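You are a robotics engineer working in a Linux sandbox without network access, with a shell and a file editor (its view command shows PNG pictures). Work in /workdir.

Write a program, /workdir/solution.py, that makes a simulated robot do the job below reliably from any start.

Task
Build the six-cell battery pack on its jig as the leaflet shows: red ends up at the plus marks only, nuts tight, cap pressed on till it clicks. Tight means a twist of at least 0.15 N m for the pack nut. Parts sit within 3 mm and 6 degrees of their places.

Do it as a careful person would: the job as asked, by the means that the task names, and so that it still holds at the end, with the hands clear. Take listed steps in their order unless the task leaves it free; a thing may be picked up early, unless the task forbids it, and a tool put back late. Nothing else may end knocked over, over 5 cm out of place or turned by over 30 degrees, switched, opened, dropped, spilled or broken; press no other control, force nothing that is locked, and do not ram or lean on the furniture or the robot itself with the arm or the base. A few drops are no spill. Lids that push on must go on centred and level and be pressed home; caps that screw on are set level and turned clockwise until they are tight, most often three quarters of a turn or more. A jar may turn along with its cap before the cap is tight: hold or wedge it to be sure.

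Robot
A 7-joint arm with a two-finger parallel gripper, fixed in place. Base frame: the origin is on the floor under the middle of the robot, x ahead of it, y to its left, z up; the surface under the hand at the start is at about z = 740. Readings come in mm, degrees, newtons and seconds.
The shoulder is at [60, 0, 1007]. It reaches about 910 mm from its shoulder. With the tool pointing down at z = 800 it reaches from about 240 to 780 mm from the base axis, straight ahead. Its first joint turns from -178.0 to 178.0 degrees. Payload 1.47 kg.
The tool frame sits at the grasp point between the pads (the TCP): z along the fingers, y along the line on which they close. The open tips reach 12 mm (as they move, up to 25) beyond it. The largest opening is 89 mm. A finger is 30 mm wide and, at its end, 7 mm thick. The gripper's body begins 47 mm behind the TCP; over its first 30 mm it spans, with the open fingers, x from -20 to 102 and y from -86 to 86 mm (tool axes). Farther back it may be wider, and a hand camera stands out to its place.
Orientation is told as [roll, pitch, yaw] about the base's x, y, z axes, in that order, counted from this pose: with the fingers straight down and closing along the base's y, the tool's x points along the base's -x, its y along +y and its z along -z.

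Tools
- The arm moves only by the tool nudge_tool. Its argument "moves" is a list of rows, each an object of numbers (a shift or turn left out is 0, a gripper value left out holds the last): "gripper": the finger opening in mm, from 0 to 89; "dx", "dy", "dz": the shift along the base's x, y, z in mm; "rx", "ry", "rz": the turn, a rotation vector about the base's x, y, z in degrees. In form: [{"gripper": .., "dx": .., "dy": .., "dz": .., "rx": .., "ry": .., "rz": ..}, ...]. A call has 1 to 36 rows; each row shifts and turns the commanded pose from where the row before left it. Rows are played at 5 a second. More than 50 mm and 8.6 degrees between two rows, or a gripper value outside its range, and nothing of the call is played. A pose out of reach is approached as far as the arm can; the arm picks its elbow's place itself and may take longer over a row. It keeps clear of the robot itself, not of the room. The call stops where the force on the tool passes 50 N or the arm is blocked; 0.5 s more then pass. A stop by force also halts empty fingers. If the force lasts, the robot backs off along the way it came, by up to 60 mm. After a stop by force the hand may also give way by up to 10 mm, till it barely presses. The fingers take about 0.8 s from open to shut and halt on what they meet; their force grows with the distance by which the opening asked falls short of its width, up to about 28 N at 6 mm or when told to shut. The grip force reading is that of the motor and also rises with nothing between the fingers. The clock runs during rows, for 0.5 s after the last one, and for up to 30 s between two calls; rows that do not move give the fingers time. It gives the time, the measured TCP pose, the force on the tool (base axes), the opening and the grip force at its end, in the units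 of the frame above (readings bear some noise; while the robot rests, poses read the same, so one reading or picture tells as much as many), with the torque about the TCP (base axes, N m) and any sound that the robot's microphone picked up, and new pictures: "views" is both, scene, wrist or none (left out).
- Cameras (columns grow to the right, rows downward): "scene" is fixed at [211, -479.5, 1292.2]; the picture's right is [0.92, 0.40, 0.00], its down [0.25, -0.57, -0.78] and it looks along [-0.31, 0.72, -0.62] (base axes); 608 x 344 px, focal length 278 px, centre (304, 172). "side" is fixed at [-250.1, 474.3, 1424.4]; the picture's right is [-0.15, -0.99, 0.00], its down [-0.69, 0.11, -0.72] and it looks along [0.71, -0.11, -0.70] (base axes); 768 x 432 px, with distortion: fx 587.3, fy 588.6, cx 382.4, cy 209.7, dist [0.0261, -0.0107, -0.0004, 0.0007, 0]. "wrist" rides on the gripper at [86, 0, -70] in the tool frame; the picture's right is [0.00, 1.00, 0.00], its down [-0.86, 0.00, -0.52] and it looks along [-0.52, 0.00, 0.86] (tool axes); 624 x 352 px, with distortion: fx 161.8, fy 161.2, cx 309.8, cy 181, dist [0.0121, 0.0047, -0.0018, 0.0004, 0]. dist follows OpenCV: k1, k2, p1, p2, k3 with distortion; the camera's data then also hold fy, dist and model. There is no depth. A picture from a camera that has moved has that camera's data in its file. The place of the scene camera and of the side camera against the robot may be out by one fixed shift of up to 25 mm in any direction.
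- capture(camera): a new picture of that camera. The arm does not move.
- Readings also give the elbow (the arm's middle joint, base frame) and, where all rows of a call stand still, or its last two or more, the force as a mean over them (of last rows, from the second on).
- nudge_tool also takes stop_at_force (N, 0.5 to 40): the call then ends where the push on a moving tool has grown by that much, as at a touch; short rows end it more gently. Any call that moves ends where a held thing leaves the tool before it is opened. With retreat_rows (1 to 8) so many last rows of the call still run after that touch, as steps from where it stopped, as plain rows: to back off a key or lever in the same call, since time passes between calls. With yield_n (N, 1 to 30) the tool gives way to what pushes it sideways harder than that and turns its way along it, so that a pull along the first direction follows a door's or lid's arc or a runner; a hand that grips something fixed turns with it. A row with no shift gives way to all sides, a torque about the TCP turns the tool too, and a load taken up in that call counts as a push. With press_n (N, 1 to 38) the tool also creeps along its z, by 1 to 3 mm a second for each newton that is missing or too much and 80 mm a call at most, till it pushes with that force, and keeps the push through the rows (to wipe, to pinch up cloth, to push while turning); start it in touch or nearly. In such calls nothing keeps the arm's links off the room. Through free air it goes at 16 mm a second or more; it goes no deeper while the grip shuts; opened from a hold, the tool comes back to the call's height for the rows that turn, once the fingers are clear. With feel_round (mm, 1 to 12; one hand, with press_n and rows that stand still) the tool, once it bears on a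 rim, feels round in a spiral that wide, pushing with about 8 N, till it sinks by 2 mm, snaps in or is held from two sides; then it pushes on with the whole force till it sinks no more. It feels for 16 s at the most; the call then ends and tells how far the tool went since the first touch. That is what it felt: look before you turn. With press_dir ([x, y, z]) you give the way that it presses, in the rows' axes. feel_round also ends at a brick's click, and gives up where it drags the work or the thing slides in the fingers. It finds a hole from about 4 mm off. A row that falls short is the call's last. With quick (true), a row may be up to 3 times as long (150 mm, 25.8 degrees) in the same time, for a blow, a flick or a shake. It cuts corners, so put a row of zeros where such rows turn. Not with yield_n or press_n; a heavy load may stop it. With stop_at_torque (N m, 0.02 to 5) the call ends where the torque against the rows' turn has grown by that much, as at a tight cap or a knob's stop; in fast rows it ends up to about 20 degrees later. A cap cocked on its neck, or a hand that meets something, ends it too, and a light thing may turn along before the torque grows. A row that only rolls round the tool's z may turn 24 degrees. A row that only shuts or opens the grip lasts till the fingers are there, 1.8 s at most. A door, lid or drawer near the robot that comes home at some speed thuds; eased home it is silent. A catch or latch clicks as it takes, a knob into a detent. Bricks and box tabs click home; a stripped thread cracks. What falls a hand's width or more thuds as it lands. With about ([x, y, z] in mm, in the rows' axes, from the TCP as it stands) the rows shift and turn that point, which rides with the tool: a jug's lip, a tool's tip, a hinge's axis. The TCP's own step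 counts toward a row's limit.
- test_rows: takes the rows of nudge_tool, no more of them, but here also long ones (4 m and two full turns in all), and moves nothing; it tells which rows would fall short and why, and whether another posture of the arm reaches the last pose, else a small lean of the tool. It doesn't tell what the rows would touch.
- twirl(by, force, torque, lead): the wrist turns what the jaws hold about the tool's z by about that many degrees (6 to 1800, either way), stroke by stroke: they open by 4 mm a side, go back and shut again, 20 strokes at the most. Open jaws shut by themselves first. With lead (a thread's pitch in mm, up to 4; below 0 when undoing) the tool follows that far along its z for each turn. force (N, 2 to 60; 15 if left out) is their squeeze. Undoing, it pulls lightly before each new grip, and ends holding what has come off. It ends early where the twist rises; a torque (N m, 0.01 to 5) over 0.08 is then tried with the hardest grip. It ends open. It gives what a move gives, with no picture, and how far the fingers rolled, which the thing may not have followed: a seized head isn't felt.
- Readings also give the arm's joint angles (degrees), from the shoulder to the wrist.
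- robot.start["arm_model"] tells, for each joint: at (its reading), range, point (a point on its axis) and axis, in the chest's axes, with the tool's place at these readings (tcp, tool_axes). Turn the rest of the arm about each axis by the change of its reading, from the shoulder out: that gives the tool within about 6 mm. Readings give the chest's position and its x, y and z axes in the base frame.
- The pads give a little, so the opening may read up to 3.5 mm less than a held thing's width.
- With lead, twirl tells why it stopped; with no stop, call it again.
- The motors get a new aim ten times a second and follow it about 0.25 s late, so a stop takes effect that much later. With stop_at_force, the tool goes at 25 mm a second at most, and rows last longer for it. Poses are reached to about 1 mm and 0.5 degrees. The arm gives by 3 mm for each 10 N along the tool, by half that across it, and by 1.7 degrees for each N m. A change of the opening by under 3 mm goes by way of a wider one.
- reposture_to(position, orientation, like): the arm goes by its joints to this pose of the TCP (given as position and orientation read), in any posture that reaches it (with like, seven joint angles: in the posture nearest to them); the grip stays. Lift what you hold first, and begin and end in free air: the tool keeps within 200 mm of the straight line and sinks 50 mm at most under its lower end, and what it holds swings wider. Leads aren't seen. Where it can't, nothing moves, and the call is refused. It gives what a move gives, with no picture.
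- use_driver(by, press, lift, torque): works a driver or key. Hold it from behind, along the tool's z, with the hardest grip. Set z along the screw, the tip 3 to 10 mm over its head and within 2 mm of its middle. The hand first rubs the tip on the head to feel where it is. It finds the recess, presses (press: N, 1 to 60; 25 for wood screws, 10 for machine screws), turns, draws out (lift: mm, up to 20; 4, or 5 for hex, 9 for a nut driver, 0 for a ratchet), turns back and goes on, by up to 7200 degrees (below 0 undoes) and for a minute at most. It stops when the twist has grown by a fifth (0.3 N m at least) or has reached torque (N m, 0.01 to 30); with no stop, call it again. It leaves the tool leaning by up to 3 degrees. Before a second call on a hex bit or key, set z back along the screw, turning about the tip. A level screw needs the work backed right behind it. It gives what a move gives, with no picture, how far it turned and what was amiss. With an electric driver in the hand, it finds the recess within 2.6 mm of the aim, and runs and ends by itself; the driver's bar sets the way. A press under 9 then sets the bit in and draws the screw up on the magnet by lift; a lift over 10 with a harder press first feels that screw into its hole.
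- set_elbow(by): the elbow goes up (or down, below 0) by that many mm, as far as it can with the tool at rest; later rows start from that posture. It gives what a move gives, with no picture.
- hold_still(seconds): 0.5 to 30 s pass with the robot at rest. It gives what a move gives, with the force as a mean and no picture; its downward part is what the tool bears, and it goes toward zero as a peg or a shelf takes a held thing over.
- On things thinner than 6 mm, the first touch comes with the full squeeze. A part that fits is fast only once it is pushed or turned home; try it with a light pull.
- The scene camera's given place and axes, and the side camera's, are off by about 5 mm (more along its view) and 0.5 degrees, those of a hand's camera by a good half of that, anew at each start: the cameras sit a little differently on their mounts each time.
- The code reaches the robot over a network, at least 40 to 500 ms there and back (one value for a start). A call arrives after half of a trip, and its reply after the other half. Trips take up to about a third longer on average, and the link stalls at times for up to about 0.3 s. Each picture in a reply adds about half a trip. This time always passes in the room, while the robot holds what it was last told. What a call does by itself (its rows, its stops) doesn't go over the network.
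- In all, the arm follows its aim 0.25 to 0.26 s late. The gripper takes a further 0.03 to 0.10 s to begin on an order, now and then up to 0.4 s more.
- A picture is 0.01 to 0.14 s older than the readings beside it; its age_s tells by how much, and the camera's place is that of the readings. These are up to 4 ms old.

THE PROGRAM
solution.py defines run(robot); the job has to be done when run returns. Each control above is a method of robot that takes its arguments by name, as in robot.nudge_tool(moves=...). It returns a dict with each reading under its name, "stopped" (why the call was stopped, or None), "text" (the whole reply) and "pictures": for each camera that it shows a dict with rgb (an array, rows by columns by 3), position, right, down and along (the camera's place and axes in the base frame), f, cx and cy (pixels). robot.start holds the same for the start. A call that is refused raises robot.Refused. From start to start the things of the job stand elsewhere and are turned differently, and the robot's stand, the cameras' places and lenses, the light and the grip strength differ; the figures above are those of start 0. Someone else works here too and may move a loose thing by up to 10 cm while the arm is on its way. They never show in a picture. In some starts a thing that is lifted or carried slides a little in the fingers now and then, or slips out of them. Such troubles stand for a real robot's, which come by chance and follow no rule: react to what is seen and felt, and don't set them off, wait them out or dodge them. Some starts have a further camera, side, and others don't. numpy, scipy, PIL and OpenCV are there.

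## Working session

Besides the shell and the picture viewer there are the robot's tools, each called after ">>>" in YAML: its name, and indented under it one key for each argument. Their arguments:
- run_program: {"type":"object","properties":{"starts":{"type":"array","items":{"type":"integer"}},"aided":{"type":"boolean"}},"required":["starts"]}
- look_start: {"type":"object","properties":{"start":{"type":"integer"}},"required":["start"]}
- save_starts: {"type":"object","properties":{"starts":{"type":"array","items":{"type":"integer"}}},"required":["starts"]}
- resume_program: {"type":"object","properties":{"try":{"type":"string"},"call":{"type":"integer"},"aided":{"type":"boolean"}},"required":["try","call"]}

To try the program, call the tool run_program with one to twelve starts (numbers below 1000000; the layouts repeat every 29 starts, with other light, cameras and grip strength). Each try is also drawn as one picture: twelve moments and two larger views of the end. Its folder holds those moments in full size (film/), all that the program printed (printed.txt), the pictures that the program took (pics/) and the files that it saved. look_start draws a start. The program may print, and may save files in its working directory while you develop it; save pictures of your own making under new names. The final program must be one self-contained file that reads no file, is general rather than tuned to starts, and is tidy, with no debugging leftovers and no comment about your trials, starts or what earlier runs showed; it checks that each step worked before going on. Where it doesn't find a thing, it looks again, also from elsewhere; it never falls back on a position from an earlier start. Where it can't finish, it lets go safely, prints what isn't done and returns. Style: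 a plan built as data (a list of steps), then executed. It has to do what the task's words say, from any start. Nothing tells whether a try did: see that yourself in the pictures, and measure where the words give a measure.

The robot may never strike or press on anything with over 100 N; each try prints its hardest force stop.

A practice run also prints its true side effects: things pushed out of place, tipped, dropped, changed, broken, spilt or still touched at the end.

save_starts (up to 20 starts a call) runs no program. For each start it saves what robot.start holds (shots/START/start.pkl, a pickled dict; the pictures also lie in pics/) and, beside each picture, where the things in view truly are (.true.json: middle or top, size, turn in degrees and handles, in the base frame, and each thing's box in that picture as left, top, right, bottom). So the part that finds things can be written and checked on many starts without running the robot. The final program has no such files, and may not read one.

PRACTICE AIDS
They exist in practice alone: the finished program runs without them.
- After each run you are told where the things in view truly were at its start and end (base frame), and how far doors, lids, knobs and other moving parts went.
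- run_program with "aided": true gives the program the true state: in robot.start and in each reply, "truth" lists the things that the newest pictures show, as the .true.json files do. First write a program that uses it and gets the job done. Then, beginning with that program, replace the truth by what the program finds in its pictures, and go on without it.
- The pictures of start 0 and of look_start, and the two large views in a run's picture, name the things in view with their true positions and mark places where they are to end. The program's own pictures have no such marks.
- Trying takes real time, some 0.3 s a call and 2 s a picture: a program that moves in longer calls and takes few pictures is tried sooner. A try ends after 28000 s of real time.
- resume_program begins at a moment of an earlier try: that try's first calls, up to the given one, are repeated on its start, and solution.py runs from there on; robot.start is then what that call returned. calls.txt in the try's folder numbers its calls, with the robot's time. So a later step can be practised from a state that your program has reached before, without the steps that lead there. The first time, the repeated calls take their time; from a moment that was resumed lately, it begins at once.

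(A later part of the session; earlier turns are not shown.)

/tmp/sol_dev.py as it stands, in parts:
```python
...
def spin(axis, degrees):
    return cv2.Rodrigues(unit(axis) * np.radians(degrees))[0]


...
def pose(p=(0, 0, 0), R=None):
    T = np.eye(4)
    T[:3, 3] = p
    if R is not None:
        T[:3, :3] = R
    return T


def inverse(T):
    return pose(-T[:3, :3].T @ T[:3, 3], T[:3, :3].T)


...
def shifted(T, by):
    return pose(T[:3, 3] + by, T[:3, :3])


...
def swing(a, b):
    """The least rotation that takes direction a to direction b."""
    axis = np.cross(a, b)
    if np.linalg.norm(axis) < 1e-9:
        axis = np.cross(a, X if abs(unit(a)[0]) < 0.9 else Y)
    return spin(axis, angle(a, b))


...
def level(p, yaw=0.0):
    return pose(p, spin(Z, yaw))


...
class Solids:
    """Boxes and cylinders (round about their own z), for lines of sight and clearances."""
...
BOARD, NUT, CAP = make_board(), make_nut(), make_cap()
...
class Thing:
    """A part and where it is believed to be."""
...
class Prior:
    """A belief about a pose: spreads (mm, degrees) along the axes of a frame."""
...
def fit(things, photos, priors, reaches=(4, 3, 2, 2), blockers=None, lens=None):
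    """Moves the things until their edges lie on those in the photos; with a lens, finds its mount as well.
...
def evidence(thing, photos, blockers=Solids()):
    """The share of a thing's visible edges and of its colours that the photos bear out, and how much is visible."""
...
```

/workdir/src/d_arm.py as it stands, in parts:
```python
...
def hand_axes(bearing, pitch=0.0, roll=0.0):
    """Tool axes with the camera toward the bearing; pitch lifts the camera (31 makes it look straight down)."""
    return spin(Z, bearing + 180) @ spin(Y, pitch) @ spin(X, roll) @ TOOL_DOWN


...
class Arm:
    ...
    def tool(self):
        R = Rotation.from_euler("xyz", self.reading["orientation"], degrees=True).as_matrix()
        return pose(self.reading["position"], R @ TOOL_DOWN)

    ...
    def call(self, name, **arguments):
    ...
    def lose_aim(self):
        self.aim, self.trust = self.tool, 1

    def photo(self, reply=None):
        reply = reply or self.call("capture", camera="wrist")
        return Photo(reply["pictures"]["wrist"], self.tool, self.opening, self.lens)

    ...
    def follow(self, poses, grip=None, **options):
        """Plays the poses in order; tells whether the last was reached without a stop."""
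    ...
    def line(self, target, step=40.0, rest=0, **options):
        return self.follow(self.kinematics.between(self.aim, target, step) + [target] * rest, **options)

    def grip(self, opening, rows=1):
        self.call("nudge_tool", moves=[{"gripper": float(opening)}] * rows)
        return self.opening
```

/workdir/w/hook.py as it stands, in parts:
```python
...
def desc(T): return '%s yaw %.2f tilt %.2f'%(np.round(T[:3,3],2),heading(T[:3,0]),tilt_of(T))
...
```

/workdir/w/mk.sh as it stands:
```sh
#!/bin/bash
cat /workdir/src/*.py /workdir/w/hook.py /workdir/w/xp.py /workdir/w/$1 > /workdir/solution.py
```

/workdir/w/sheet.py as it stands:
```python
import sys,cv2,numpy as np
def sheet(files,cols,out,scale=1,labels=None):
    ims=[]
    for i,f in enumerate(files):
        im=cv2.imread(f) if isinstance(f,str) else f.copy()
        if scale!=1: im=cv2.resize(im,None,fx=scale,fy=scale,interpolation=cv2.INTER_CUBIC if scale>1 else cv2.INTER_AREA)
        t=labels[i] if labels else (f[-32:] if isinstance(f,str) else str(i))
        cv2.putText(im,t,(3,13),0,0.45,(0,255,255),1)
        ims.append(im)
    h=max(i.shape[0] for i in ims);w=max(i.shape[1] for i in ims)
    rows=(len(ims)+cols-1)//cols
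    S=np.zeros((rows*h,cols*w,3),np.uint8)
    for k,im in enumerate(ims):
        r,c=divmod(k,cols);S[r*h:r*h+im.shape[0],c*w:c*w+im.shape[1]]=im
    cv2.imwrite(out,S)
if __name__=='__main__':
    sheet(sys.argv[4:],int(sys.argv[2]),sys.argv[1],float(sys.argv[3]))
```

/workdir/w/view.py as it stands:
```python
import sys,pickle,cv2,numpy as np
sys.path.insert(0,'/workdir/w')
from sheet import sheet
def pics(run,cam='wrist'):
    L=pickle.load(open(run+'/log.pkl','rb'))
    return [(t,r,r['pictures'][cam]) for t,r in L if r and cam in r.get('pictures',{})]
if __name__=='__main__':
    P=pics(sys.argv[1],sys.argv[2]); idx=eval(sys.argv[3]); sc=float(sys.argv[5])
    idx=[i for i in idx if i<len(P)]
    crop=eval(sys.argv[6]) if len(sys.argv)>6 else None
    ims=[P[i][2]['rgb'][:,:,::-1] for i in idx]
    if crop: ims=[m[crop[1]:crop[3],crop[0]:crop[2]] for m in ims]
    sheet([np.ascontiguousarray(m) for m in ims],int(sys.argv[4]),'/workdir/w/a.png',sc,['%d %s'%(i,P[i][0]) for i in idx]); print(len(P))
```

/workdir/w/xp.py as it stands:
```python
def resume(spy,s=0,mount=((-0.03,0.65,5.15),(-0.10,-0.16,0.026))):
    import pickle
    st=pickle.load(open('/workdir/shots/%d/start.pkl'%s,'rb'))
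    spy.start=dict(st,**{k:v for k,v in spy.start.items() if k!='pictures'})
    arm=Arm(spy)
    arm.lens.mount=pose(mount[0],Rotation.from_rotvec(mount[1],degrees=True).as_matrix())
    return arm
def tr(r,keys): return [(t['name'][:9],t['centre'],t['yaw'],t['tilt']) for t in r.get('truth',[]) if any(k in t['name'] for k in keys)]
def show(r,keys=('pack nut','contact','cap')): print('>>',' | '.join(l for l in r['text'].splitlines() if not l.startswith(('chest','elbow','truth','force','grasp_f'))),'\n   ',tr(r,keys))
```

View /workdir/w/a.png

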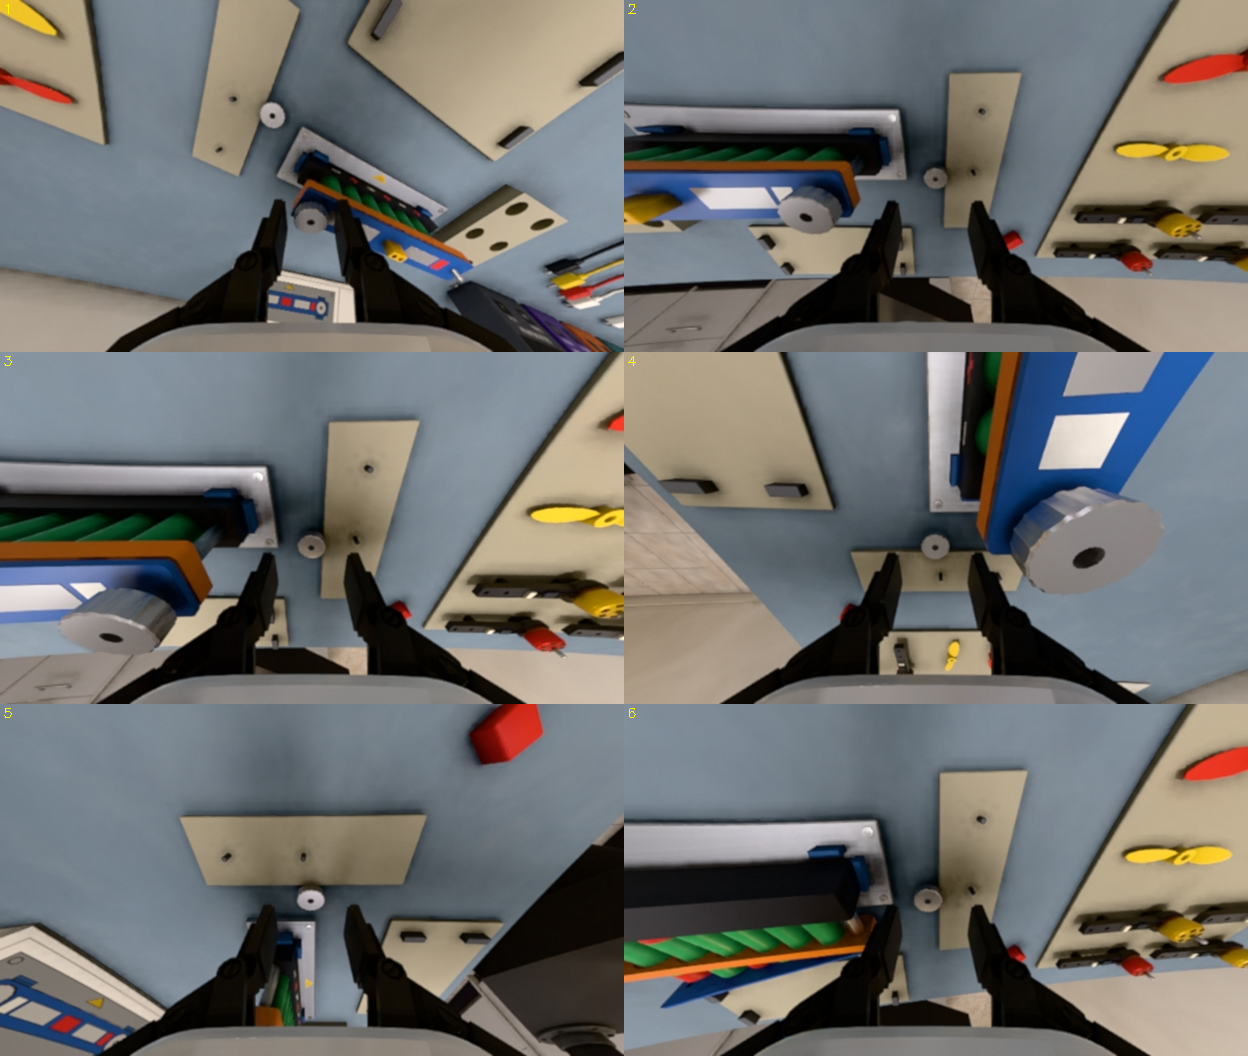

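```bash
cd /workdir/w; cat > e7.py <<'E'
def experiment(spy):
    arm=resume(spy); K=arm.kinematics
    def up(z=900): arm.line(pose(np.r_[arm.aim[:2,3],z],arm.aim[:3,:3]))
    def over(T,z=900,**k): up(z); arm.line(pose(np.r_[T[:2,3],z],T[:3,:3]),**k)
    r=arm.call('twirl',by=600,force=20,torque=0.22,lead=0.8); arm.lose_aim(); show(r)
    over(pose((423,276,900),hand_axes(-45)),grip=40)
    nut=Thing(NUT,pose((423.74,275.1,740.9),swing(Z,(-0.0774434,0.09730348,0.99223715))))
    R=swing(Z,nut.T[:3,2])@hand_axes(-45); a=nut.T[:3,2]
    T=pose(nut.T[:3,3]+a*31,R); arm.line(shifted(T,25*a)); spy.verbose=True; arm.line(T,step=3,stop_at_force=4); arm.photo(); arm.grip(0,2); arm.photo(); G=inverse(nut.T)@arm.tool; up(); ph=arm.photo()
    nut.T=ph.tool@inverse(G); T0=nut.T; fit([nut],[ph],[Prior(T0,(2,.5,1),(1,3,1),ph.tool[:3,:3])],(5,4,3,2,2)); G=inverse(nut.T)@ph.tool; print('inhand',desc(inverse(G)))
    jig=level((342.94,399.09,740),-45); S=jig@pose((-82,0,8+87))
    T=pose(S[:3,3]+Z*G[2,3],hand_axes(135)); over(T); arm.line(shifted(T,10*Z),rest=1); arm.photo()
    print('T',T[:3,3])
    arm.line(shifted(T,-12*Z),step=1,stop_at_force=3); arm.photo(); spy.verbose=False
    for by in (1800,1800,1800):
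        r=arm.call('twirl',by=by,force=20,torque=0.25,lead=0.8); arm.lose_aim(); show(r)
        if r['stopped']: break
    S=jig@pose((82,0,8+87)); T=pose(np.r_[S[:2,3],856],hand_axes(135)); over(T,grip=36); arm.line(T,rest=1)
    r=arm.call('twirl',by=900,force=20,torque=0.25,lead=0.8); arm.lose_aim(); show(r); show(arm.call('capture',camera='wrist'))
    up(); print(len(spy.log)-1)
E
./mk.sh e7.py
```

```text
(no output)
```

>>> resume_program:
  try: "010_start0"
  call: 232
  aided: true

```text
start 0: the program ran to its end; ended at 756 s after 25 calls; force stops 0; side effects: none; picture: runs/011_start0/film.png
truly, at the start (base frame, mm): cell holder middle [413.0, 462.0, 783.0], turned 134.0 degrees; battery cell middle [136.0, 498.0, 780.0], turned -45.0 degrees; battery cell middle [173.0, 461.0, 780.0], turned -45.0 degrees; battery cell middle [231.0, 642.0, 775.0], turned -150.0 degrees; battery cell middle [209.0, 498.0, 780.0], turned -45.0 degrees; battery cell middle [341.0, 594.0, 775.0], turned 63.0 degrees; battery cell middle [246.0, 535.0, 780.0], turned -45.0 degrees; cell spacer middle [254.0, 302.0, 760.0], turned -47.0 degrees; contact board middle [209.0, 259.0, 763.0], turned -47.0 degrees; pack nut middle [423.0, 276.0, 747.0], turned -124.0 degrees; pack nut middle [545.0, 406.0, 746.0], turned -143.0 degrees; connector cap middle [425.0, 131.0, 748.0], turned -177.0 degrees; red motor arm middle [493.0, 44.0, 770.0], turned -45.0 degrees; yellow motor arm middle [539.0, 90.0, 770.0], turned -45.0 degrees; nut board middle [454.0, 253.0, 747.0], turned -45.0 degrees; yellow propeller middle [593.0, 143.0, 750.0], turned -47.0 degrees
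truly, at the end (base frame, mm): cell holder middle [343.0, 399.0, 791.0], turned -45.0 degrees; battery cell middle [318.0, 425.0, 787.0], turned -45.0 degrees; battery cell middle [369.0, 374.0, 787.0], turned -45.0 degrees; battery cell middle [335.0, 408.0, 787.0], turned -149.0 degrees; battery cell middle [352.0, 391.0, 787.0], turned -45.0 degrees; battery cell middle [301.0, 442.0, 787.0], turned 62.0 degrees; battery cell middle [386.0, 357.0, 787.0], turned -46.0 degrees; cell spacer middle [343.0, 399.0, 815.0], turned -45.0 degrees; contact board middle [343.0, 399.0, 830.0], turned -45.0 degrees; pack nut middle [285.0, 458.0, 831.0], turned -114.0 degrees; pack nut middle [401.0, 341.0, 831.0], turned -143.0 degrees; connector cap middle [425.0, 131.0, 748.0], turned -177.0 degrees; nut board middle [454.0, 253.0, 747.0], turned -45.0 degrees; pack parts board middle [231.0, 280.0, 747.0], turned -47.0 degrees; cell stand middle [191.0, 516.0, 750.0], turned -45.0 degrees; yellow propeller middle [593.0, 143.0, 750.0], turned -47.0 degrees
F [0.0, 0.2, -0.8] T [0.01, 0.04, 0.0] w 24.1 27.7 stopped in row 17: the force on the tool changed by as much as was ask {'stopped in row 17': "the force on the tool changed by as much as was asked; the commanded pose now lies on the row's line, as far along as the tool got"}
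>> time_s: 626.1 | position: [284.7, 456.9, 858.5] | orientation: [-0.7, -0.6, 84.5] | mean force: [-0.17, 0.06, 0.13] | wrist_torque: [-0.04, 0.05, 0.03] | gripper_width: 36.7 | joint angles: [56.6, 14.7, 7.8, 117.7, -3.3, 47.0, 161.9] | fingers rolled: 1130.0 | strokes: 7 
    [('contact b', [343.0, 399.0, 830.0], -45.0, 0), ('pack nut', [285.0, 457.0, 834.0], 5.0, 0), ('pack nut', [401.0, 342.0, 832.0], -77.0, 0), ('connector', [425.0, 131.0, 748.0], -177.0, 0)]
>> time_s: 695.4 | position: [285.0, 457.8, 857.1] | orientation: [0.3, 0.2, 94.0] | mean force: [-0.12, 0.13, -0.01] | wrist_torque: [0.0, 0.01, 0.01] | gripper_width: 36.7 | joint angles: [54.9, 15.7, 9.3, 116.4, -3.1, 48.4, 152.0] | fingers rolled: 1070.0 | strokes: 7 
    [('contact b', [343.0, 399.0, 831.0], -45.0, 0), ('pack nut', [285.0, 458.0, 831.0], 14.0, 0), ('pack nut', [401.0, 342.0, 832.0], -77.0, 0), ('connector', [425.0, 131.0, 748.0], -177.0, 0)]
>> time_s: 719.2 | position: [285.1, 457.9, 856.8] | orientation: [0.4, 0.1, -177.0] | mean force: [-0.07, -0.16, 0.09] | wrist_torque: [-0.01, 0.04, 0.03] | gripper_width: 36.3 | joint angles: [44.6, 16.5, 20.4, 116.4, -7.9, 48.7, 66.4] | fingers rolled: 136.0 | strokes: 3 | stopped: the twist at the wrist rose to the torque asked for 
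    [('contact b', [343.0, 399.0, 831.0], -45.0, 0), ('pack nut', [285.0, 458.0, 831.0], -114.0, 0), ('pack nut', [401.0, 341.0, 832.0], -77.0, 0), ('connector', [425.0, 131.0, 748.0], -177.0, 0)]
>> time_s: 754.7 | position: [400.6, 341.6, 854.1] | orientation: [-0.1, 0.2, 95.7] | mean force: [-0.01, -0.02, -0.08] | wrist_torque: [0.01, -0.02, 0.02] | gripper_width: 35.6 | joint angles: [40.1, 11.0, 5.2, 123.3, -1.7, 45.8, 130.6] | fingers rolled: 391.0 | strokes: 4 | stopped: the twist at the wrist rose to the torque asked for 
    [('contact b', [343.0, 399.0, 830.0], -45.0, 0), ('pack nut', [285.0, 458.0, 831.0], -114.0, 0), ('pack nut', [401.0, 341.0, 831.0], -143.0, 0), ('connector', [425.0, 131.0, 748.0], -177.0, 0)]
>> taken 
    [('contact b', [343.0, 399.0, 830.0], -45.0, 0), ('pack nut', [285.0, 458.0, 831.0], -114.0, 0), ('pack nut', [401.0, 341.0, 831.0], -143.0, 0), ('connector', [425.0, 131.0, 748.0], -177.0, 0)]
25
```

```bash
cd /workdir/w; tail -1 ../runs/011_start0/calls.txt; cat > e8.py <<'E'
def experiment(spy):
    arm=resume(spy); K=arm.kinematics
    def up(z=900): arm.line(pose(np.r_[arm.aim[:2,3],z],arm.aim[:3,:3]))
    def over(T,z=900,**k): up(z); arm.line(pose(np.r_[T[:2,3],z],T[:3,:3]),**k)
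    over(pose((425,131,900),hand_axes(3)),grip=40)
    P=[]
    for b,pitch,z in((3,0,830),(3,0,800),(90,0,800),(3,0,790)):
        arm.line(pose((425,131,z),hand_axes(b,pitch)),rest=1); P.append(arm.photo())
    cap=Thing(CAP,level((425,131,740),3))
    fit([cap],P,[Prior(cap.T,(5,5,.3),(.2,.2,5))],(6,5,4,3,2,2)); print(desc(cap.T),evidence(cap,P))
    T=cap.T@pose((0,0,31),hand_axes(0)); arm.line(shifted(T,15*Z)); arm.line(T,step=3,stop_at_force=4); spy.verbose=True; arm.grip(0,2); G=inverse(cap.T)@arm.tool; arm.photo(); up(); ph=arm.photo()
    cap.T=ph.tool@inverse(G); T0=cap.T; fit([cap],[ph],[Prior(T0,(2,.5,1),(1,3,1),ph.tool[:3,:3])],(5,4,3,2,2)); print('inhand',desc(inverse(G)),desc(inverse(ph.tool)@cap.T));G=inverse(cap.T)@ph.tool
    spy.verbose=False
    jig=level((342.94,399.09,740),-45); board=Thing(BOARD,jig@pose((0,0,82)))
    T=board.T@pose((0,0,16.5))@G; over(T); arm.line(shifted(T,12*Z),rest=1); ph=arm.photo()
    fit([board],[ph],[Prior(board.T,(1,1,.3),(.2,.2,.5))],(3,2,2),blockers=[Solids()]); print(desc(inverse(jig)@board.T))
    T=board.T@pose((0,0,16.5))@G; print('T',T[:3,3]); spy.verbose=True
    arm.line(shifted(T,3*Z),step=2); arm.line(shifted(T,-16*Z),step=1,stop_at_force=4); show(arm.call('capture',camera='wrist'),['cap'])
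    for k in range(10):
        arm.line(shifted(arm.aim,-1.2*Z),rest=2); show(arm.reading,['cap'])
        if arm.reading['force'][2]>30: break
    show(arm.call('capture',camera='wrist'),['cap'])
    arm.grip(30); up(); show(arm.call('capture',camera='wrist'),['cap'])
E
./mk.sh e8.py
```

```text
257 756.2 s nudge_tool
```

>>> resume_program:
  try: "011_start0"
  call: 257
  aided: true

```text
start 0: the program ran to its end; ended at 805 s after 37 calls; force stops 0; side effects: none; picture: runs/012_start0/film.png
truly, at the start (base frame, mm): cell holder middle [413.0, 462.0, 783.0], turned 134.0 degrees; battery cell middle [136.0, 498.0, 780.0], turned -45.0 degrees; battery cell middle [173.0, 461.0, 780.0], turned -45.0 degrees; battery cell middle [231.0, 642.0, 775.0], turned -150.0 degrees; battery cell middle [209.0, 498.0, 780.0], turned -45.0 degrees; battery cell middle [341.0, 594.0, 775.0], turned 63.0 degrees; battery cell middle [246.0, 535.0, 780.0], turned -45.0 degrees; cell spacer middle [254.0, 302.0, 760.0], turned -47.0 degrees; contact board middle [209.0, 259.0, 763.0], turned -47.0 degrees; pack nut middle [423.0, 276.0, 747.0], turned -124.0 degrees; pack nut middle [545.0, 406.0, 746.0], turned -143.0 degrees; connector cap middle [425.0, 131.0, 748.0], turned -177.0 degrees; red motor arm middle [493.0, 44.0, 770.0], turned -45.0 degrees; yellow motor arm middle [539.0, 90.0, 770.0], turned -45.0 degrees; nut board middle [454.0, 253.0, 747.0], turned -45.0 degrees; yellow propeller middle [593.0, 143.0, 750.0], turned -47.0 degrees
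truly, at the end (base frame, mm): cell holder middle [343.0, 399.0, 791.0], turned -45.0 degrees; battery cell middle [318.0, 425.0, 787.0], turned -45.0 degrees; battery cell middle [369.0, 374.0, 787.0], turned -45.0 degrees; battery cell middle [335.0, 408.0, 787.0], turned -149.0 degrees; battery cell middle [352.0, 391.0, 787.0], turned -45.0 degrees; battery cell middle [301.0, 442.0, 787.0], turned 62.0 degrees; battery cell middle [386.0, 357.0, 787.0], turned -45.0 degrees; cell spacer middle [343.0, 399.0, 815.0], turned -45.0 degrees; contact board middle [343.0, 399.0, 830.0], turned -45.0 degrees; pack nut middle [285.0, 457.0, 831.0], turned -114.0 degrees; pack nut middle [401.0, 341.0, 831.0], turned -143.0 degrees; connector cap middle [343.0, 399.0, 836.0], turned 135.0 degrees; pack parts board middle [231.0, 280.0, 747.0], turned -47.0 degrees; nut board middle [454.0, 253.0, 747.0], turned -45.0 degrees; cell stand middle [191.0, 516.0, 750.0], turned -45.0 degrees; battery pack leaflet middle [472.0, 691.0, 873.0], turned -35.0 degrees
0.2, 0.2, 134.9] | mean force: [-1.18, 1.96, 0.87] | wrist_torque: [0.08, 0.02, -0.01] | gripper_width: 13.8 | joint angles: [44.5, 11.1, 10.4, 121.7, -3.0, 47.3, 101.9] | joints allow a turn about the tool's z of: [70.0, -310.0] 
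    [('connector', [343.0, 398.0, 839.0], 135.0, 0)]
#30  nudge 797.2 [343.5, 397.7, 861.7] [-0.2, 0.2, 134.9] F [-1.58, 2.42, 0.86] T [0.06, 0.03, 0.08] w 13.8 28.1  
>> time_s: 797.2 | position: [343.5, 397.7, 861.7] | orientation: [-0.2, 0.2, 134.9] | mean force: [-1.58, 2.42, 0.86] | wrist_torque: [0.06, 0.03, 0.08] | gripper_width: 13.8 | joint angles: [44.5, 11.3, 10.4, 121.7, -3.1, 47.1, 101.9] | joints allow a turn about the tool's z of: [70.0, -310.0] 
    [('connector', [343.0, 398.0, 838.0], 135.0, 0)]
#31  nudge 798.6 [343.5, 397.8, 860.5] [-0.2, 0.2, 134.9] F [-1.82, 1.83, 0.78] T [0.03, 0.03, -0.02] w 13.8 27.8  
>> time_s: 798.6 | position: [343.5, 397.8, 860.5] | orientation: [-0.2, 0.2, 134.9] | mean force: [-1.82, 1.83, 0.78] | wrist_torque: [0.03, 0.03, -0.02] | gripper_width: 13.8 | joint angles: [44.5, 11.4, 10.4, 121.8, -3.1, 46.9, 101.9] | joints allow a turn about the tool's z of: [70.0, -310.0] 
    [('connector', [343.0, 398.0, 837.0], 135.0, 0)]
#32  nudge 800.0 [343.4, 397.8, 859.8] [-0.2, 0.2, 134.9] F [-1.89, 1.65, 1.21] T [0.06, 0.04, 0.04] w 13.8 28.1  
>> time_s: 800.0 | position: [343.4, 397.8, 859.8] | orientation: [-0.2, 0.2, 134.9] | mean force: [-1.89, 1.65, 1.21] | wrist_torque: [0.06, 0.04, 0.04] | gripper_width: 13.8 | joint angles: [44.5, 11.5, 10.4, 121.8, -3.2, 46.7, 102.0] | joints allow a turn about the tool's z of: [70.0, -310.0] 
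    [('connector', [343.0, 398.0, 836.0], 135.0, 0)]
#33  nudge 801.4 [343.5, 397.9, 859.7] [-0.2, 0.2, 134.9] F [-2.34, 1.15, 2.54] T [0.05, 0.04, 0.02] w 13.8 28.1  
>> time_s: 801.4 | position: [343.5, 397.9, 859.7] | orientation: [-0.2, 0.2, 134.9] | mean force: [-2.34, 1.15, 2.54] | wrist_torque: [0.05, 0.04, 0.02] | gripper_width: 13.8 | joint angles: [44.5, 11.5, 10.4, 121.8, -3.2, 46.7, 101.9] | joints allow a turn about the tool's z of: [70.0, -310.0] 
    [('connector', [343.0, 399.0, 836.0], 135.0, 0)]
>> taken 
    [('connector', [343.0, 399.0, 836.0], 135.0, 0)]
#35  nudge 803.1 [344.0, 397.1, 857.9] [-0.1, 0.7, 134.9] F [-0.59, 0.43, 0.47] T [-0.01, 0.0, 0.0] w 29.4 0.1  
#36  nudge 804.3 [343.3, 397.6, 901.1] [-0.1, 0.7, 134.9] F [0.4, -0.7, 0.7] T [-0.01, 0.02, 0.0] w 29.4 0.1  
>> taken 
    [('connector', [343.0, 399.0, 836.0], 135.0, 0)]
```

```bash
cd /workdir; cat runs/012_start0/printed.txt | grep -v '^>> time' | cut -c1-220; grep -i -o 'sound[^|]*' runs/012_start0/printed.txt; cd w;  python3 view.py ../runs/012_start0 wrist "range(0,11)" 4 1.5 "(190,60,430,300)"
```

```text
[425.2  130.88 739.98] yaw 2.14 tilt 0.01 (np.float64(0.8289533477791369), np.float64(0.9848484848484849), np.float64(206.81469355801795))
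#13  nudge 775.8 [426.1, 131.1, 772.0] [-0.1, 0.0, -177.7] F [0.21, 0.04, -0.28] T [-0.03, 0.02, 0.02] w 13.8 27.8  
#15  nudge 777.8 [424.2, 131.3, 900.8] [-0.1, -0.1, -177.7] F [0.5, 0.0, 0.0] T [-0.01, -0.01, 0.0] w 13.8 27.3  
inhand [-0.91  0.24 32.02] yaw 0.16 tilt 179.91 [-1.8   0.24 32.62] yaw 0.12 tilt 179.48
[ 0.19 -0.72 82.01] yaw -0.29 tilt 0.04
T [343.79830235 397.49039545 871.14968579]
#21  nudge 784.8 [344.3, 396.0, 874.2] [-0.1, 0.4, 134.9] F [0.7, -0.3, 0.5] T [-0.03, -0.02, -0.05] w 13.8 28.2  
#22  nudge 787.2 [343.5, 397.9, 868.6] [-0.1, 0.2, 134.9] F [-0.7, 1.8, -1.6] T [0.03, 0.06, 0.02] w 13.8 28.1 stopped in row 8: the force on the tool changed by as much as was aske {'stopped in row 8': "the force on the
>> taken 
    [('connector', [343.0, 398.0, 845.0], 135.0, 0)]
#24  nudge 789.0 [343.5, 397.8, 869.0] [-0.2, 0.2, 134.9] F [-1.39, 2.06, -0.19] T [0.08, 0.05, 0.01] w 13.8 28.0  
    [('connector', [343.0, 398.0, 845.0], 135.0, 0)]
#25  nudge 790.4 [343.6, 397.9, 867.8] [-0.2, 0.2, 134.9] F [-2.07, 1.97, 0.65] T [0.04, 0.02, -0.01] w 13.8 27.8  
    [('connector', [343.0, 398.0, 844.0], 135.0, 0)]
#26  nudge 791.7 [343.5, 398.0, 866.0] [-0.2, 0.2, 134.9] F [-1.92, 2.13, 0.81] T [0.05, 0.06, 0.0] w 13.8 28.5  
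    [('connector', [343.0, 398.0, 842.0], 135.0, 0)]
#27  nudge 793.1 [343.5, 397.9, 864.8] [-0.2, 0.2, 134.9] F [-1.81, 2.18, 0.62] T [0.06, 0.05, 0.02] w 13.8 27.6  
    [('connector', [343.0, 398.0, 841.0], 135.0, 0)]
#28  nudge 794.5 [343.5, 397.9, 864.5] [-0.2, 0.2, 134.9] F [-1.54, 2.6, 1.01] T [0.1, 0.05, -0.01] w 13.8 27.7  
    [('connector', [343.0, 398.0, 841.0], 135.0, 0)]
#29  nudge 795.9 [343.4, 397.6, 863.5] [-0.2, 0.2, 134.9] F [-1.18, 1.96, 0.87] T [0.08, 0.02, -0.01] w 13.8 28.3  
    [('connector', [343.0, 398.0, 839.0], 135.0, 0)]
#30  nudge 797.2 [343.5, 397.7, 861.7] [-0.2, 0.2, 134.9] F [-1.58, 2.42, 0.86] T [0.06, 0.03, 0.08] w 13.8 28.1  
    [('connector', [343.0, 398.0, 838.0], 135.0, 0)]
#31  nudge 798.6 [343.5, 397.8, 860.5] [-0.2, 0.2, 134.9] F [-1.82, 1.83, 0.78] T [0.03, 0.03, -0.02] w 13.8 27.8  
    [('connector', [343.0, 398.0, 837.0], 135.0, 0)]
#32  nudge 800.0 [343.4, 397.8, 859.8] [-0.2, 0.2, 134.9] F [-1.89, 1.65, 1.21] T [0.06, 0.04, 0.04] w 13.8 28.1  
    [('connector', [343.0, 398.0, 836.0], 135.0, 0)]
#33  nudge 801.4 [343.5, 397.9, 859.7] [-0.2, 0.2, 134.9] F [-2.34, 1.15, 2.54] T [0.05, 0.04, 0.02] w 13.8 28.1  
    [('connector', [343.0, 399.0, 836.0], 135.0, 0)]
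>> taken 
    [('connector', [343.0, 399.0, 836.0], 135.0, 0)]
#35  nudge 803.1 [344.0, 397.1, 857.9] [-0.1, 0.7, 134.9] F [-0.59, 0.43, 0.47] T [-0.01, 0.0, 0.0] w 29.4 0.1  
#36  nudge 804.3 [343.3, 397.6, 901.1] [-0.1, 0.7, 134.9] F [0.4, -0.7, 0.7] T [-0.01, 0.02, 0.0] w 29.4 0.1  
>> taken 
    [('connector', [343.0, 399.0, 836.0], 135.0, 0)]
10
```

View /workdir/w/a.png

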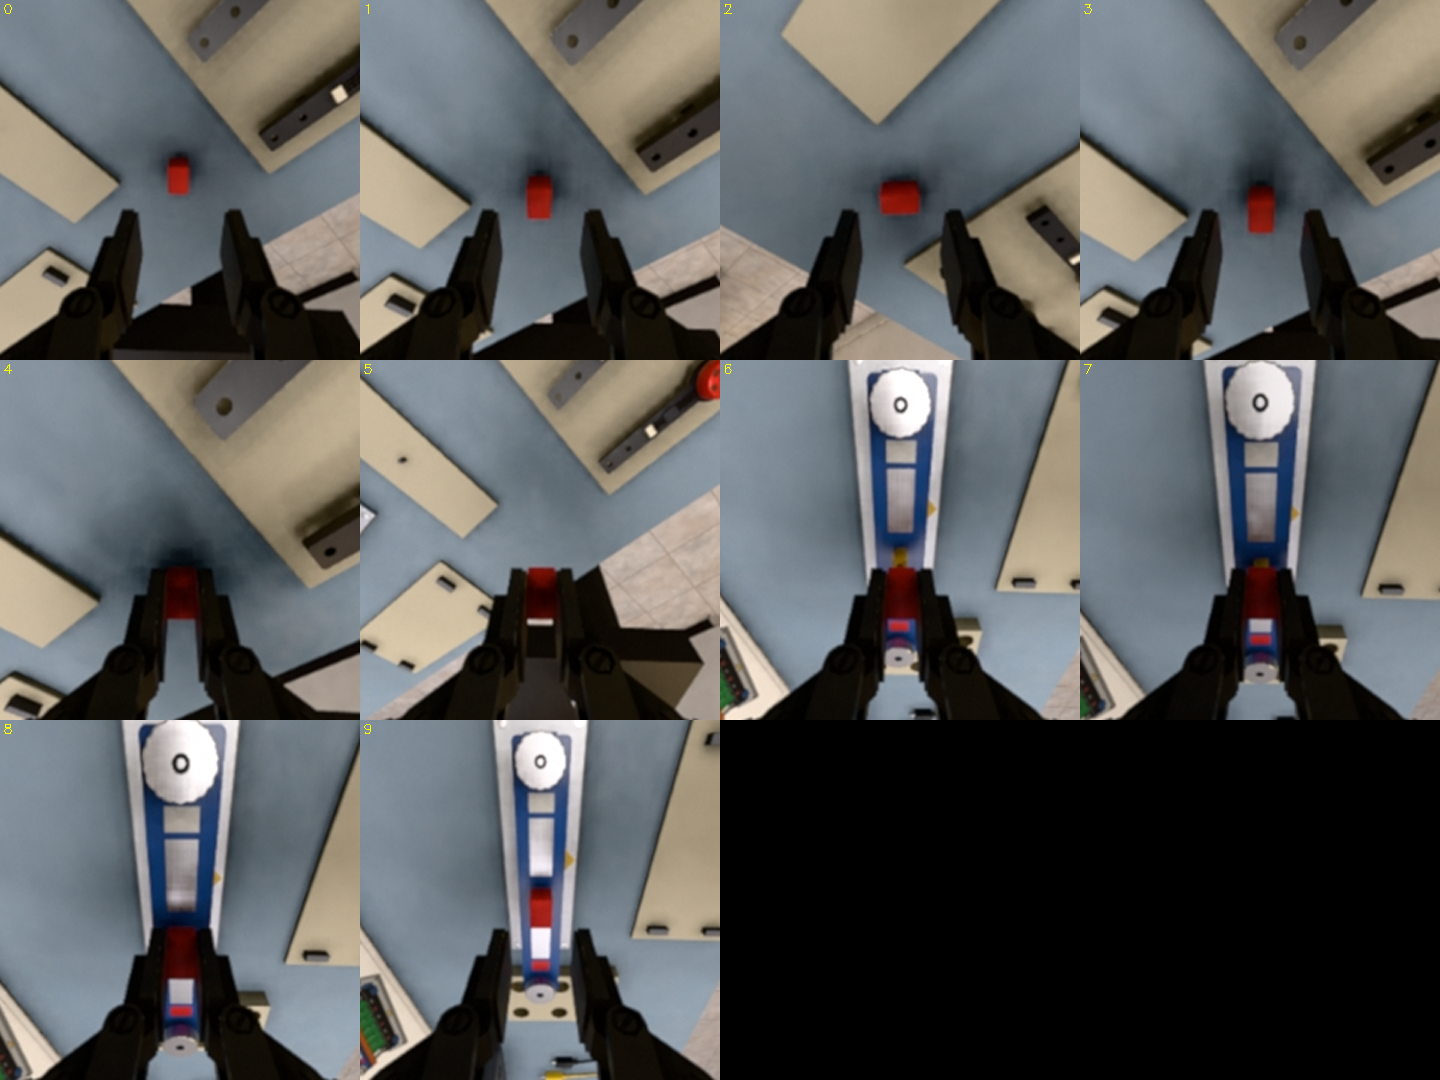

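```bash
cd /workdir/w; cat > e9.py <<'E'
def experiment(spy):
    arm=resume(spy); K=arm.kinematics
    def up(z=900): arm.line(pose(np.r_[arm.aim[:2,3],z],arm.aim[:3,:3]))
    def over(T,z=900,**k): up(z); arm.line(pose(np.r_[T[:2,3],z],T[:3,:3]),**k)
    spy.verbose=True
    for k in range(12):
        arm.line(shifted(arm.aim,-1.0*Z),rest=2); print(tr(arm.reading,['cap']))
        if 'sound' in arm.reading['text']: show(arm.reading)
        if arm.reading['force'][2]>28: break
    arm.line(shifted(arm.aim,14*Z),step=1,rest=2);  print(tr(arm.reading,['cap','holder']))
    arm.line(shifted(arm.aim,-5*Z),step=1,rest=2)
    arm.grip(30); up(); print(tr(arm.call('capture',camera='wrist'),['cap']))
    jig=level((342.94,399.09,740),-45);S=jig@pose((82,0,8+87)); T=pose(np.r_[S[:2,3],854],hand_axes(45)); over(T,grip=36); arm.line(T,rest=1); arm.grip(0,2)
    for k in range(8):
        arm.follow([pose(arm.aim[:3,3],spin(Z,-2)@arm.aim[:3,:3])]*6); print(tr(arm.reading,['pack nut','holder']))
    for tq in (0.3,0.4,0.6,0.9):
        r=arm.call('twirl',by=200,force=20,torque=tq,lead=0.8); show(r)
E
./mk.sh e9.py
```

```text
(no output)
```

>>> resume_program:
  try: "012_start0"
  call: 290
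  aided: true

```text
start 0: the program ran to its end; ended at 928 s after 33 calls; force stops 0; side effects: none; picture: runs/013_start0/film.png
truly, at the start (base frame, mm): cell holder middle [413.0, 462.0, 783.0], turned 134.0 degrees; battery cell middle [136.0, 498.0, 780.0], turned -45.0 degrees; battery cell middle [173.0, 461.0, 780.0], turned -45.0 degrees; battery cell middle [231.0, 642.0, 775.0], turned -150.0 degrees; battery cell middle [209.0, 498.0, 780.0], turned -45.0 degrees; battery cell middle [341.0, 594.0, 775.0], turned 63.0 degrees; battery cell middle [246.0, 535.0, 780.0], turned -45.0 degrees; cell spacer middle [254.0, 302.0, 760.0], turned -47.0 degrees; contact board middle [209.0, 259.0, 763.0], turned -47.0 degrees; pack nut middle [423.0, 276.0, 747.0], turned -124.0 degrees; pack nut middle [545.0, 406.0, 746.0], turned -143.0 degrees; connector cap middle [425.0, 131.0, 748.0], turned -177.0 degrees; red motor arm middle [493.0, 44.0, 770.0], turned -45.0 degrees; yellow motor arm middle [539.0, 90.0, 770.0], turned -45.0 degrees; nut board middle [454.0, 253.0, 747.0], turned -45.0 degrees; yellow propeller middle [593.0, 143.0, 750.0], turned -47.0 degrees
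truly, at the end (base frame, mm): cell holder middle [343.0, 400.0, 791.0], turned -45.0 degrees; battery cell middle [318.0, 425.0, 787.0], turned -44.0 degrees; battery cell middle [369.0, 374.0, 787.0], turned -45.0 degrees; battery cell middle [335.0, 408.0, 787.0], turned -148.0 degrees; battery cell middle [352.0, 391.0, 787.0], turned -45.0 degrees; battery cell middle [301.0, 442.0, 787.0], turned 63.0 degrees; battery cell middle [386.0, 357.0, 787.0], turned -45.0 degrees; cell spacer middle [343.0, 400.0, 815.0], turned -45.0 degrees; contact board middle [343.0, 399.0, 830.0], turned -45.0 degrees; pack nut middle [285.0, 458.0, 831.0], turned -113.0 degrees; pack nut middle [401.0, 342.0, 831.0], turned -143.0 degrees; connector cap middle [343.0, 399.0, 835.0], turned 135.0 degrees; nut board middle [454.0, 253.0, 747.0], turned -45.0 degrees; pack parts board middle [231.0, 280.0, 747.0], turned -47.0 degrees; cell stand middle [191.0, 516.0, 750.0], turned -45.0 degrees; yellow propeller middle [593.0, 143.0, 750.0], turned -47.0 degrees
35.5 0.0 the twist at the wrist rose to the torque asked for {'fingers rolled': 22.0, 'strokes': 2}
>> time_s: 862.6 | position: [400.9, 341.1, 852.9] | orientation: [0.0, 0.3, -177.7] | mean force: [0.11, 0.05, -0.06] | wrist_torque: [-0.01, 0.01, -0.01] | gripper_width: 35.5 | joint angles: [36.4, 11.0, 8.9, 123.8, -2.7, 45.1, 44.8] | fingers rolled: 22.0 | strokes: 2 | stopped: the twist at the wrist rose to the torque asked for 
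    [('contact b', [343.0, 399.0, 830.0], -45.0, 0), ('pack nut', [285.0, 458.0, 831.0], -114.0, 0), ('pack nut', [401.0, 341.0, 831.0], -143.0, 0), ('connector', [343.0, 399.0, 835.0], 135.0, 0)]
#31  twirl 881.5 [401.2, 341.0, 852.1] [0.0, 0.2, 162.5] F [-0.16, 0.07, 0.02] T [0.02, 0.01, 0.0] w 35.5 0.1  {'fingers rolled': 200.0, 'strokes': 3}
>> time_s: 881.5 | position: [401.2, 341.0, 852.1] | orientation: [0.0, 0.2, 162.5] | mean force: [-0.16, 0.07, 0.02] | wrist_torque: [0.02, 0.01, 0.0] | gripper_width: 35.5 | joint angles: [36.3, 11.2, 9.0, 123.5, -2.8, 45.3, 64.6] | fingers rolled: 200.0 | strokes: 3 
    [('contact b', [343.0, 399.0, 830.0], -45.0, 0), ('pack nut', [285.0, 458.0, 831.0], -114.0, 0), ('pack nut', [401.0, 341.0, 831.0], -143.0, 0), ('connector', [343.0, 399.0, 835.0], 135.0, 0)]
#32  twirl 910.5 [399.8, 341.9, 851.9] [-0.1, 0.1, 143.2] F [0.09, 0.01, 0.16] T [0.0, 0.02, -0.02] w 35.9 0.1  {'fingers rolled': 200.0, 'strokes': 5}
>> time_s: 910.5 | position: [399.8, 341.9, 851.9] | orientation: [-0.1, 0.1, 143.2] | mean force: [0.09, 0.01, 0.16] | wrist_torque: [0.0, 0.02, -0.02] | gripper_width: 35.9 | joint angles: [36.2, 11.2, 9.2, 123.7, -2.7, 45.2, 84.0] | fingers rolled: 200.0 | strokes: 5 
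    [('contact b', [343.0, 399.0, 830.0], -45.0, 0), ('pack nut', [285.0, 458.0, 831.0], -114.0, 0), ('pack nut', [401.0, 341.0, 831.0], -143.0, 0), ('connector', [343.0, 399.0, 835.0], 135.0, 0)]
#33  twirl 927.5 [401.0, 340.9, 851.5] [-0.1, 0.2, 123.7] F [-0.02, -0.04, -0.35] T [0.0, 0.03, 0.01] w 36.5 0.1  {'fingers rolled': 200.0, 'strokes': 2}
>> time_s: 927.5 | position: [401.0, 340.9, 851.5] | orientation: [-0.1, 0.2, 123.7] | mean force: [-0.02, -0.04, -0.35] | wrist_torque: [0.0, 0.03, 0.01] | gripper_width: 36.5 | joint angles: [37.1, 11.2, 8.1, 123.6, -2.5, 45.2, 103.1] | fingers rolled: 200.0 | strokes: 2 
    [('contact b', [343.0, 399.0, 830.0], -45.0, 0), ('pack nut', [285.0, 458.0, 831.0], -113.0, 0), ('pack nut', [401.0, 342.0, 831.0], -143.0, 0), ('connector', [343.0, 399.0, 835.0], 135.0, 0)]
```

```bash
cd /workdir; cat runs/013_start0/printed.txt | cut -c1-420
```

```text
#1  nudge 802.7 [343.9, 397.9, 859.9] [-0.3, 0.2, 134.9] F [-2.82, 0.85, 4.35] T [0.07, 0.07, -0.01] w 14.0 27.9  
[('connector', [343.0, 399.0, 836.0], 135.0, 0)]
#2  nudge 804.1 [344.1, 398.2, 859.8] [-0.3, 0.2, 134.9] F [-3.01, 0.03, 5.85] T [0.04, 0.11, -0.03] w 14.0 28.2  
[('connector', [344.0, 399.0, 836.0], 135.0, 0)]
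#3  nudge 805.5 [344.5, 398.6, 859.7] [-0.3, 0.2, 134.9] F [-3.65, -0.21, 7.54] T [-0.01, 0.12, -0.03] w 14.0 27.9  
[('connector', [344.0, 399.0, 836.0], 135.0, 0)]
#4  nudge 806.8 [344.3, 398.3, 859.5] [-0.4, 0.2, 135.0] F [-3.78, -0.05, 9.05] T [0.01, 0.14, 0.0] w 14.0 27.8  
[('connector', [344.0, 399.0, 836.0], 135.0, 0)]
#5  nudge 808.2 [343.9, 398.3, 858.7] [-0.3, 0.1, 135.0] F [-4.09, -0.24, 10.27] T [0.0, 0.17, 0.02] w 14.0 27.7  {'heard': 'snap'}
[('connector', [343.0, 399.0, 835.0], 135.0, 0)]
#6  nudge 809.5 [344.1, 398.4, 858.7] [-0.2, 0.1, 135.0] F [-5.03, -0.77, 11.51] T [-0.04, 0.22, 0.01] w 14.0 27.5  
[('connector', [343.0, 399.0, 835.0], 135.0, 0)]
#7  nudge 810.9 [344.1, 398.4, 858.7] [-0.2, 0.1, 135.0] F [-5.23, -0.68, 11.86] T [-0.06, 0.23, 0.01] w 14.0 28.0  
[('connector', [343.0, 399.0, 835.0], 135.0, 0)]
#8  nudge 812.3 [344.3, 398.6, 858.7] [-0.1, 0.1, 135.0] F [-6.23, -2.43, 15.07] T [-0.11, 0.33, -0.02] w 14.0 27.9  
[('connector', [344.0, 399.0, 835.0], 135.0, 0)]
#9  nudge 813.6 [344.4, 398.7, 858.7] [-0.1, 0.1, 135.0] F [-5.71, -2.19, 15.0] T [-0.12, 0.3, 0.02] w 14.0 27.9  
[('connector', [344.0, 399.0, 835.0], 135.0, 0)]
#10  nudge 815.0 [344.8, 399.3, 858.7] [-0.2, 0.1, 135.0] F [-6.26, -3.11, 18.68] T [-0.1, 0.37, 0.0] w 14.0 27.5  
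[('connector', [344.0, 400.0, 835.0], 135.0, 1)]
#11  nudge 816.4 [344.9, 399.4, 858.7] [-0.2, 0.1, 135.1] F [-6.55, -2.91, 18.79] T [-0.15, 0.3, 0.02] w 14.0 28.2  
[('connector', [344.0, 400.0, 835.0], 135.0, 1)]
#12  nudge 817.8 [344.9, 399.4, 858.7] [-0.3, 0.1, 135.0] F [-6.47, -3.93, 19.84] T [-0.16, 0.33, 0.06] w 14.0 27.6  
[('connector', [344.0, 400.0, 835.0], 135.0, 1)]
#13  nudge 821.7 [344.1, 398.5, 858.8] [-0.5, 0.1, 135.2] F [-1.41, 4.12, -3.2] T [0.23, -0.04, 0.1] w 14.0 27.9  
[('cell hold', [343.0, 399.0, 792.0], -45.0, 0), ('connector', [343.0, 399.0, 835.0], 135.0, 0)]
#14  nudge 823.9 [344.1, 398.6, 858.7] [-0.5, 0.2, 135.1] F [-1.94, 0.09, 5.65] T [0.07, 0.06, 0.1] w 14.0 28.3  
#15  nudge 825.7 [344.0, 398.5, 858.7] [-0.6, 0.2, 135.1] F [0.1, 0.33, -0.12] T [0.02, -0.01, -0.04] w 29.7 0.1  
#16  nudge 826.9 [343.3, 396.2, 897.1] [0.0, 0.4, 135.1] F [0.2, 0.0, -0.1] T [0.02, 0.01, 0.01] w 29.7 0.1  
[('connector', [343.0, 399.0, 835.0], 135.0, 0)]
#18  nudge 828.3 [343.5, 396.3, 896.6] [0.1, 0.4, 135.1] F [0.42, 0.26, -0.1] T [0.02, -0.03, -0.02] w 29.7 0.2  
#19  nudge 831.7 [401.5, 341.0, 897.7] [0.0, 0.4, -134.6] F [1.1, 0.9, 0.0] T [-0.02, -0.02, 0.01] w 35.7 0.1  
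#20  nudge 833.0 [401.9, 340.3, 852.7] [0.0, 0.3, -134.8] F [-0.9, 1.3, 1.0] T [0.02, -0.01, 0.03] w 35.7 0.0  
#21  nudge 834.6 [401.3, 341.3, 853.3] [-0.1, 0.4, -134.7] F [-1.54, 1.23, 0.17] T [0.0, 0.0, 0.0] w 23.6 27.6  
#22  nudge 836.6 [401.0, 341.0, 853.2] [-0.2, 0.4, -136.6] F [-1.59, 1.91, -0.11] T [0.04, 0.03, 0.1] w 23.6 27.9  
[('cell hold', [343.0, 399.0, 791.0], -45.0, 0), ('pack nut', [285.0, 457.0, 831.0], -113.0, 0), ('pack nut', [401.0, 341.0, 831.0], -142.0, 0)]
#23  nudge 838.6 [401.1, 341.2, 853.3] [-0.1, 0.2, -138.7] F [-2.58, 1.67, 0.28] T [0.02, 0.03, 0.04] w 23.6 27.9  
[('cell hold', [343.0, 399.0, 791.0], -45.0, 0), ('pack nut', [285.0, 457.0, 831.0], -113.0, 0), ('pack nut', [401.0, 341.0, 831.0], -142.0, 0)]
#24  nudge 840.5 [401.0, 341.2, 853.2] [0.0, 0.3, -140.7] F [-3.55, 1.02, 2.06] T [-0.01, 0.14, 0.07] w 23.1 27.3  
[('cell hold', [343.0, 399.0, 791.0], -45.0, 0), ('pack nut', [286.0, 458.0, 831.0], -113.0, 0), ('pack nut', [401.0, 341.0, 831.0], -143.0, 0)]
#25  nudge 842.5 [401.3, 341.4, 853.2] [0.0, 0.3, -142.3] F [-3.43, 1.43, 2.33] T [0.01, 0.05, 0.19] w 23.1 27.6  
[('cell hold', [343.0, 399.0, 792.0], -45.0, 0), ('pack nut', [286.0, 458.0, 831.0], -113.0, 0), ('pack nut', [401.0, 341.0, 831.0], -143.0, 0)]
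#26  nudge 844.5 [401.3, 341.4, 853.2] [-0.1, 0.3, -144.2] F [-1.39, 2.08, 1.61] T [0.0, 0.01, 0.23] w 23.1 28.0  
[('cell hold', [343.0, 399.0, 791.0], -45.0, 0), ('pack nut', [286.0, 457.0, 831.0], -113.0, 0), ('pack nut', [401.0, 341.0, 831.0], -143.0, 0)]
#27  nudge 846.4 [401.1, 341.3, 853.2] [-0.1, 0.3, -146.4] F [-2.41, 1.69, 1.81] T [0.0, 0.04, 0.34] w 23.5 28.3  
[('cell hold', [343.0, 399.0, 791.0], -45.0, 0), ('pack nut', [286.0, 458.0, 831.0], -113.0, 0), ('pack nut', [401.0, 341.0, 831.0], -143.0, 0)]
#28  nudge 848.4 [401.1, 341.3, 853.1] [0.1, 0.3, -148.4] F [-2.12, 1.99, 1.98] T [0.16, 0.08, 0.29] w 23.5 27.8  
[('cell hold', [343.0, 399.0, 791.0], -45.0, 0), ('pack nut', [286.0, 458.0, 831.0], -113.0, 0), ('pack nut', [401.0, 341.0, 831.0], -143.0, 0)]
#29  nudge 850.4 [401.0, 341.2, 853.1] [-0.1, 0.4, -150.1] F [-2.16, 1.88, 1.89] T [0.0, 0.04, 0.3] w 23.5 27.6  
[('cell hold', [343.0, 399.0, 791.0], -45.0, 0), ('pack nut', [286.0, 457.0, 831.0], -113.0, 0), ('pack nut', [401.0, 341.0, 831.0], -143.0, 0)]
#30  twirl 862.6 [400.9, 341.1, 852.9] [0.0, 0.3, -177.7] F [0.11, 0.05, -0.06] T [-0.01, 0.01, -0.01] w 35.5 0.0 the twist at the wrist rose to the torque asked for {'fingers rolled': 22.0, 'strokes': 2}
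>> time_s: 862.6 | position: [400.9, 341.1, 852.9] | orientation: [0.0, 0.3, -177.7] | mean force: [0.11, 0.05, -0.06] | wrist_torque: [-0.01, 0.01, -0.01] | gripper_width: 35.5 | joint angles: [36.4, 11.0, 8.9, 123.8, -2.7, 45.1, 44.8] | fingers rolled: 22.0 | strokes: 2 | stopped: the twist at the wrist rose to the torque asked for 
    [('contact b', [343.0, 399.0, 830.0], -45.0, 0), ('pack nut', [285.0, 458.0, 831.0], -114.0, 0), ('pack nut', [401.0, 341.0, 831.0], -143.0, 0), ('connector', [343.0, 399.0, 835.0], 135.0, 0)]
#31  twirl 881.5 [401.2, 341.0, 852.1] [0.0, 0.2, 162.5] F [-0.16, 0.07, 0.02] T [0.02, 0.01, 0.0] w 35.5 0.1  {'fingers rolled': 200.0, 'strokes': 3}
>> time_s: 881.5 | position: [401.2, 341.0, 852.1] | orientation: [0.0, 0.2, 162.5] | mean force: [-0.16, 0.07, 0.02] | wrist_torque: [0.02, 0.01, 0.0] | gripper_width: 35.5 | joint angles: [36.3, 11.2, 9.0, 123.5, -2.8, 45.3, 64.6] | fingers rolled: 200.0 | strokes: 3 
    [('contact b', [343.0, 399.0, 830.0], -45.0, 0), ('pack nut', [285.0, 458.0, 831.0], -114.0, 0), ('pack nut', [401.0, 341.0, 831.0], -143.0, 0), ('connector', [343.0, 399.0, 835.0], 135.0, 0)]
#32  twirl 910.5 [399.8, 341.9, 851.9] [-0.1, 0.1, 143.2] F [0.09, 0.01, 0.16] T [0.0, 0.02, -0.02] w 35.9 0.1  {'fingers rolled': 200.0, 'strokes': 5}
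>> time_s: 910.5 | position: [399.8, 341.9, 851.9] | orientation: [-0.1, 0.1, 143.2] | mean force: [0.09, 0.01, 0.16] | wrist_torque: [0.0, 0.02, -0.02] | gripper_width: 35.9 | joint angles: [36.2, 11.2, 9.2, 123.7, -2.7, 45.2, 84.0] | fingers rolled: 200.0 | strokes: 5 
    [('contact b', [343.0, 399.0, 830.0], -45.0, 0), ('pack nut', [285.0, 458.0, 831.0], -114.0, 0), ('pack nut', [401.0, 341.0, 831.0], -143.0, 0), ('connector', [343.0, 399.0, 835.0], 135.0, 0)]
#33  twirl 927.5 [401.0, 340.9, 851.5] [-0.1, 0.2, 123.7] F [-0.02, -0.04, -0.35] T [0.0, 0.03, 0.01] w 36.5 0.1  {'fingers rolled': 200.0, 'strokes': 2}
>> time_s: 927.5 | position: [401.0, 340.9, 851.5] | orientation: [-0.1, 0.2, 123.7] | mean force: [-0.02, -0.04, -0.35] | wrist_torque: [0.0, 0.03, 0.01] | gripper_width: 36.5 | joint angles: [37.1, 11.2, 8.1, 123.6, -2.5, 45.2, 103.1] | fingers rolled: 200.0 | strokes: 2 
    [('contact b', [343.0, 399.0, 830.0], -45.0, 0), ('pack nut', [285.0, 458.0, 831.0], -113.0, 0), ('pack nut', [401.0, 342.0, 831.0], -143.0, 0), ('connector', [343.0, 399.0, 835.0], 135.0, 0)]
```

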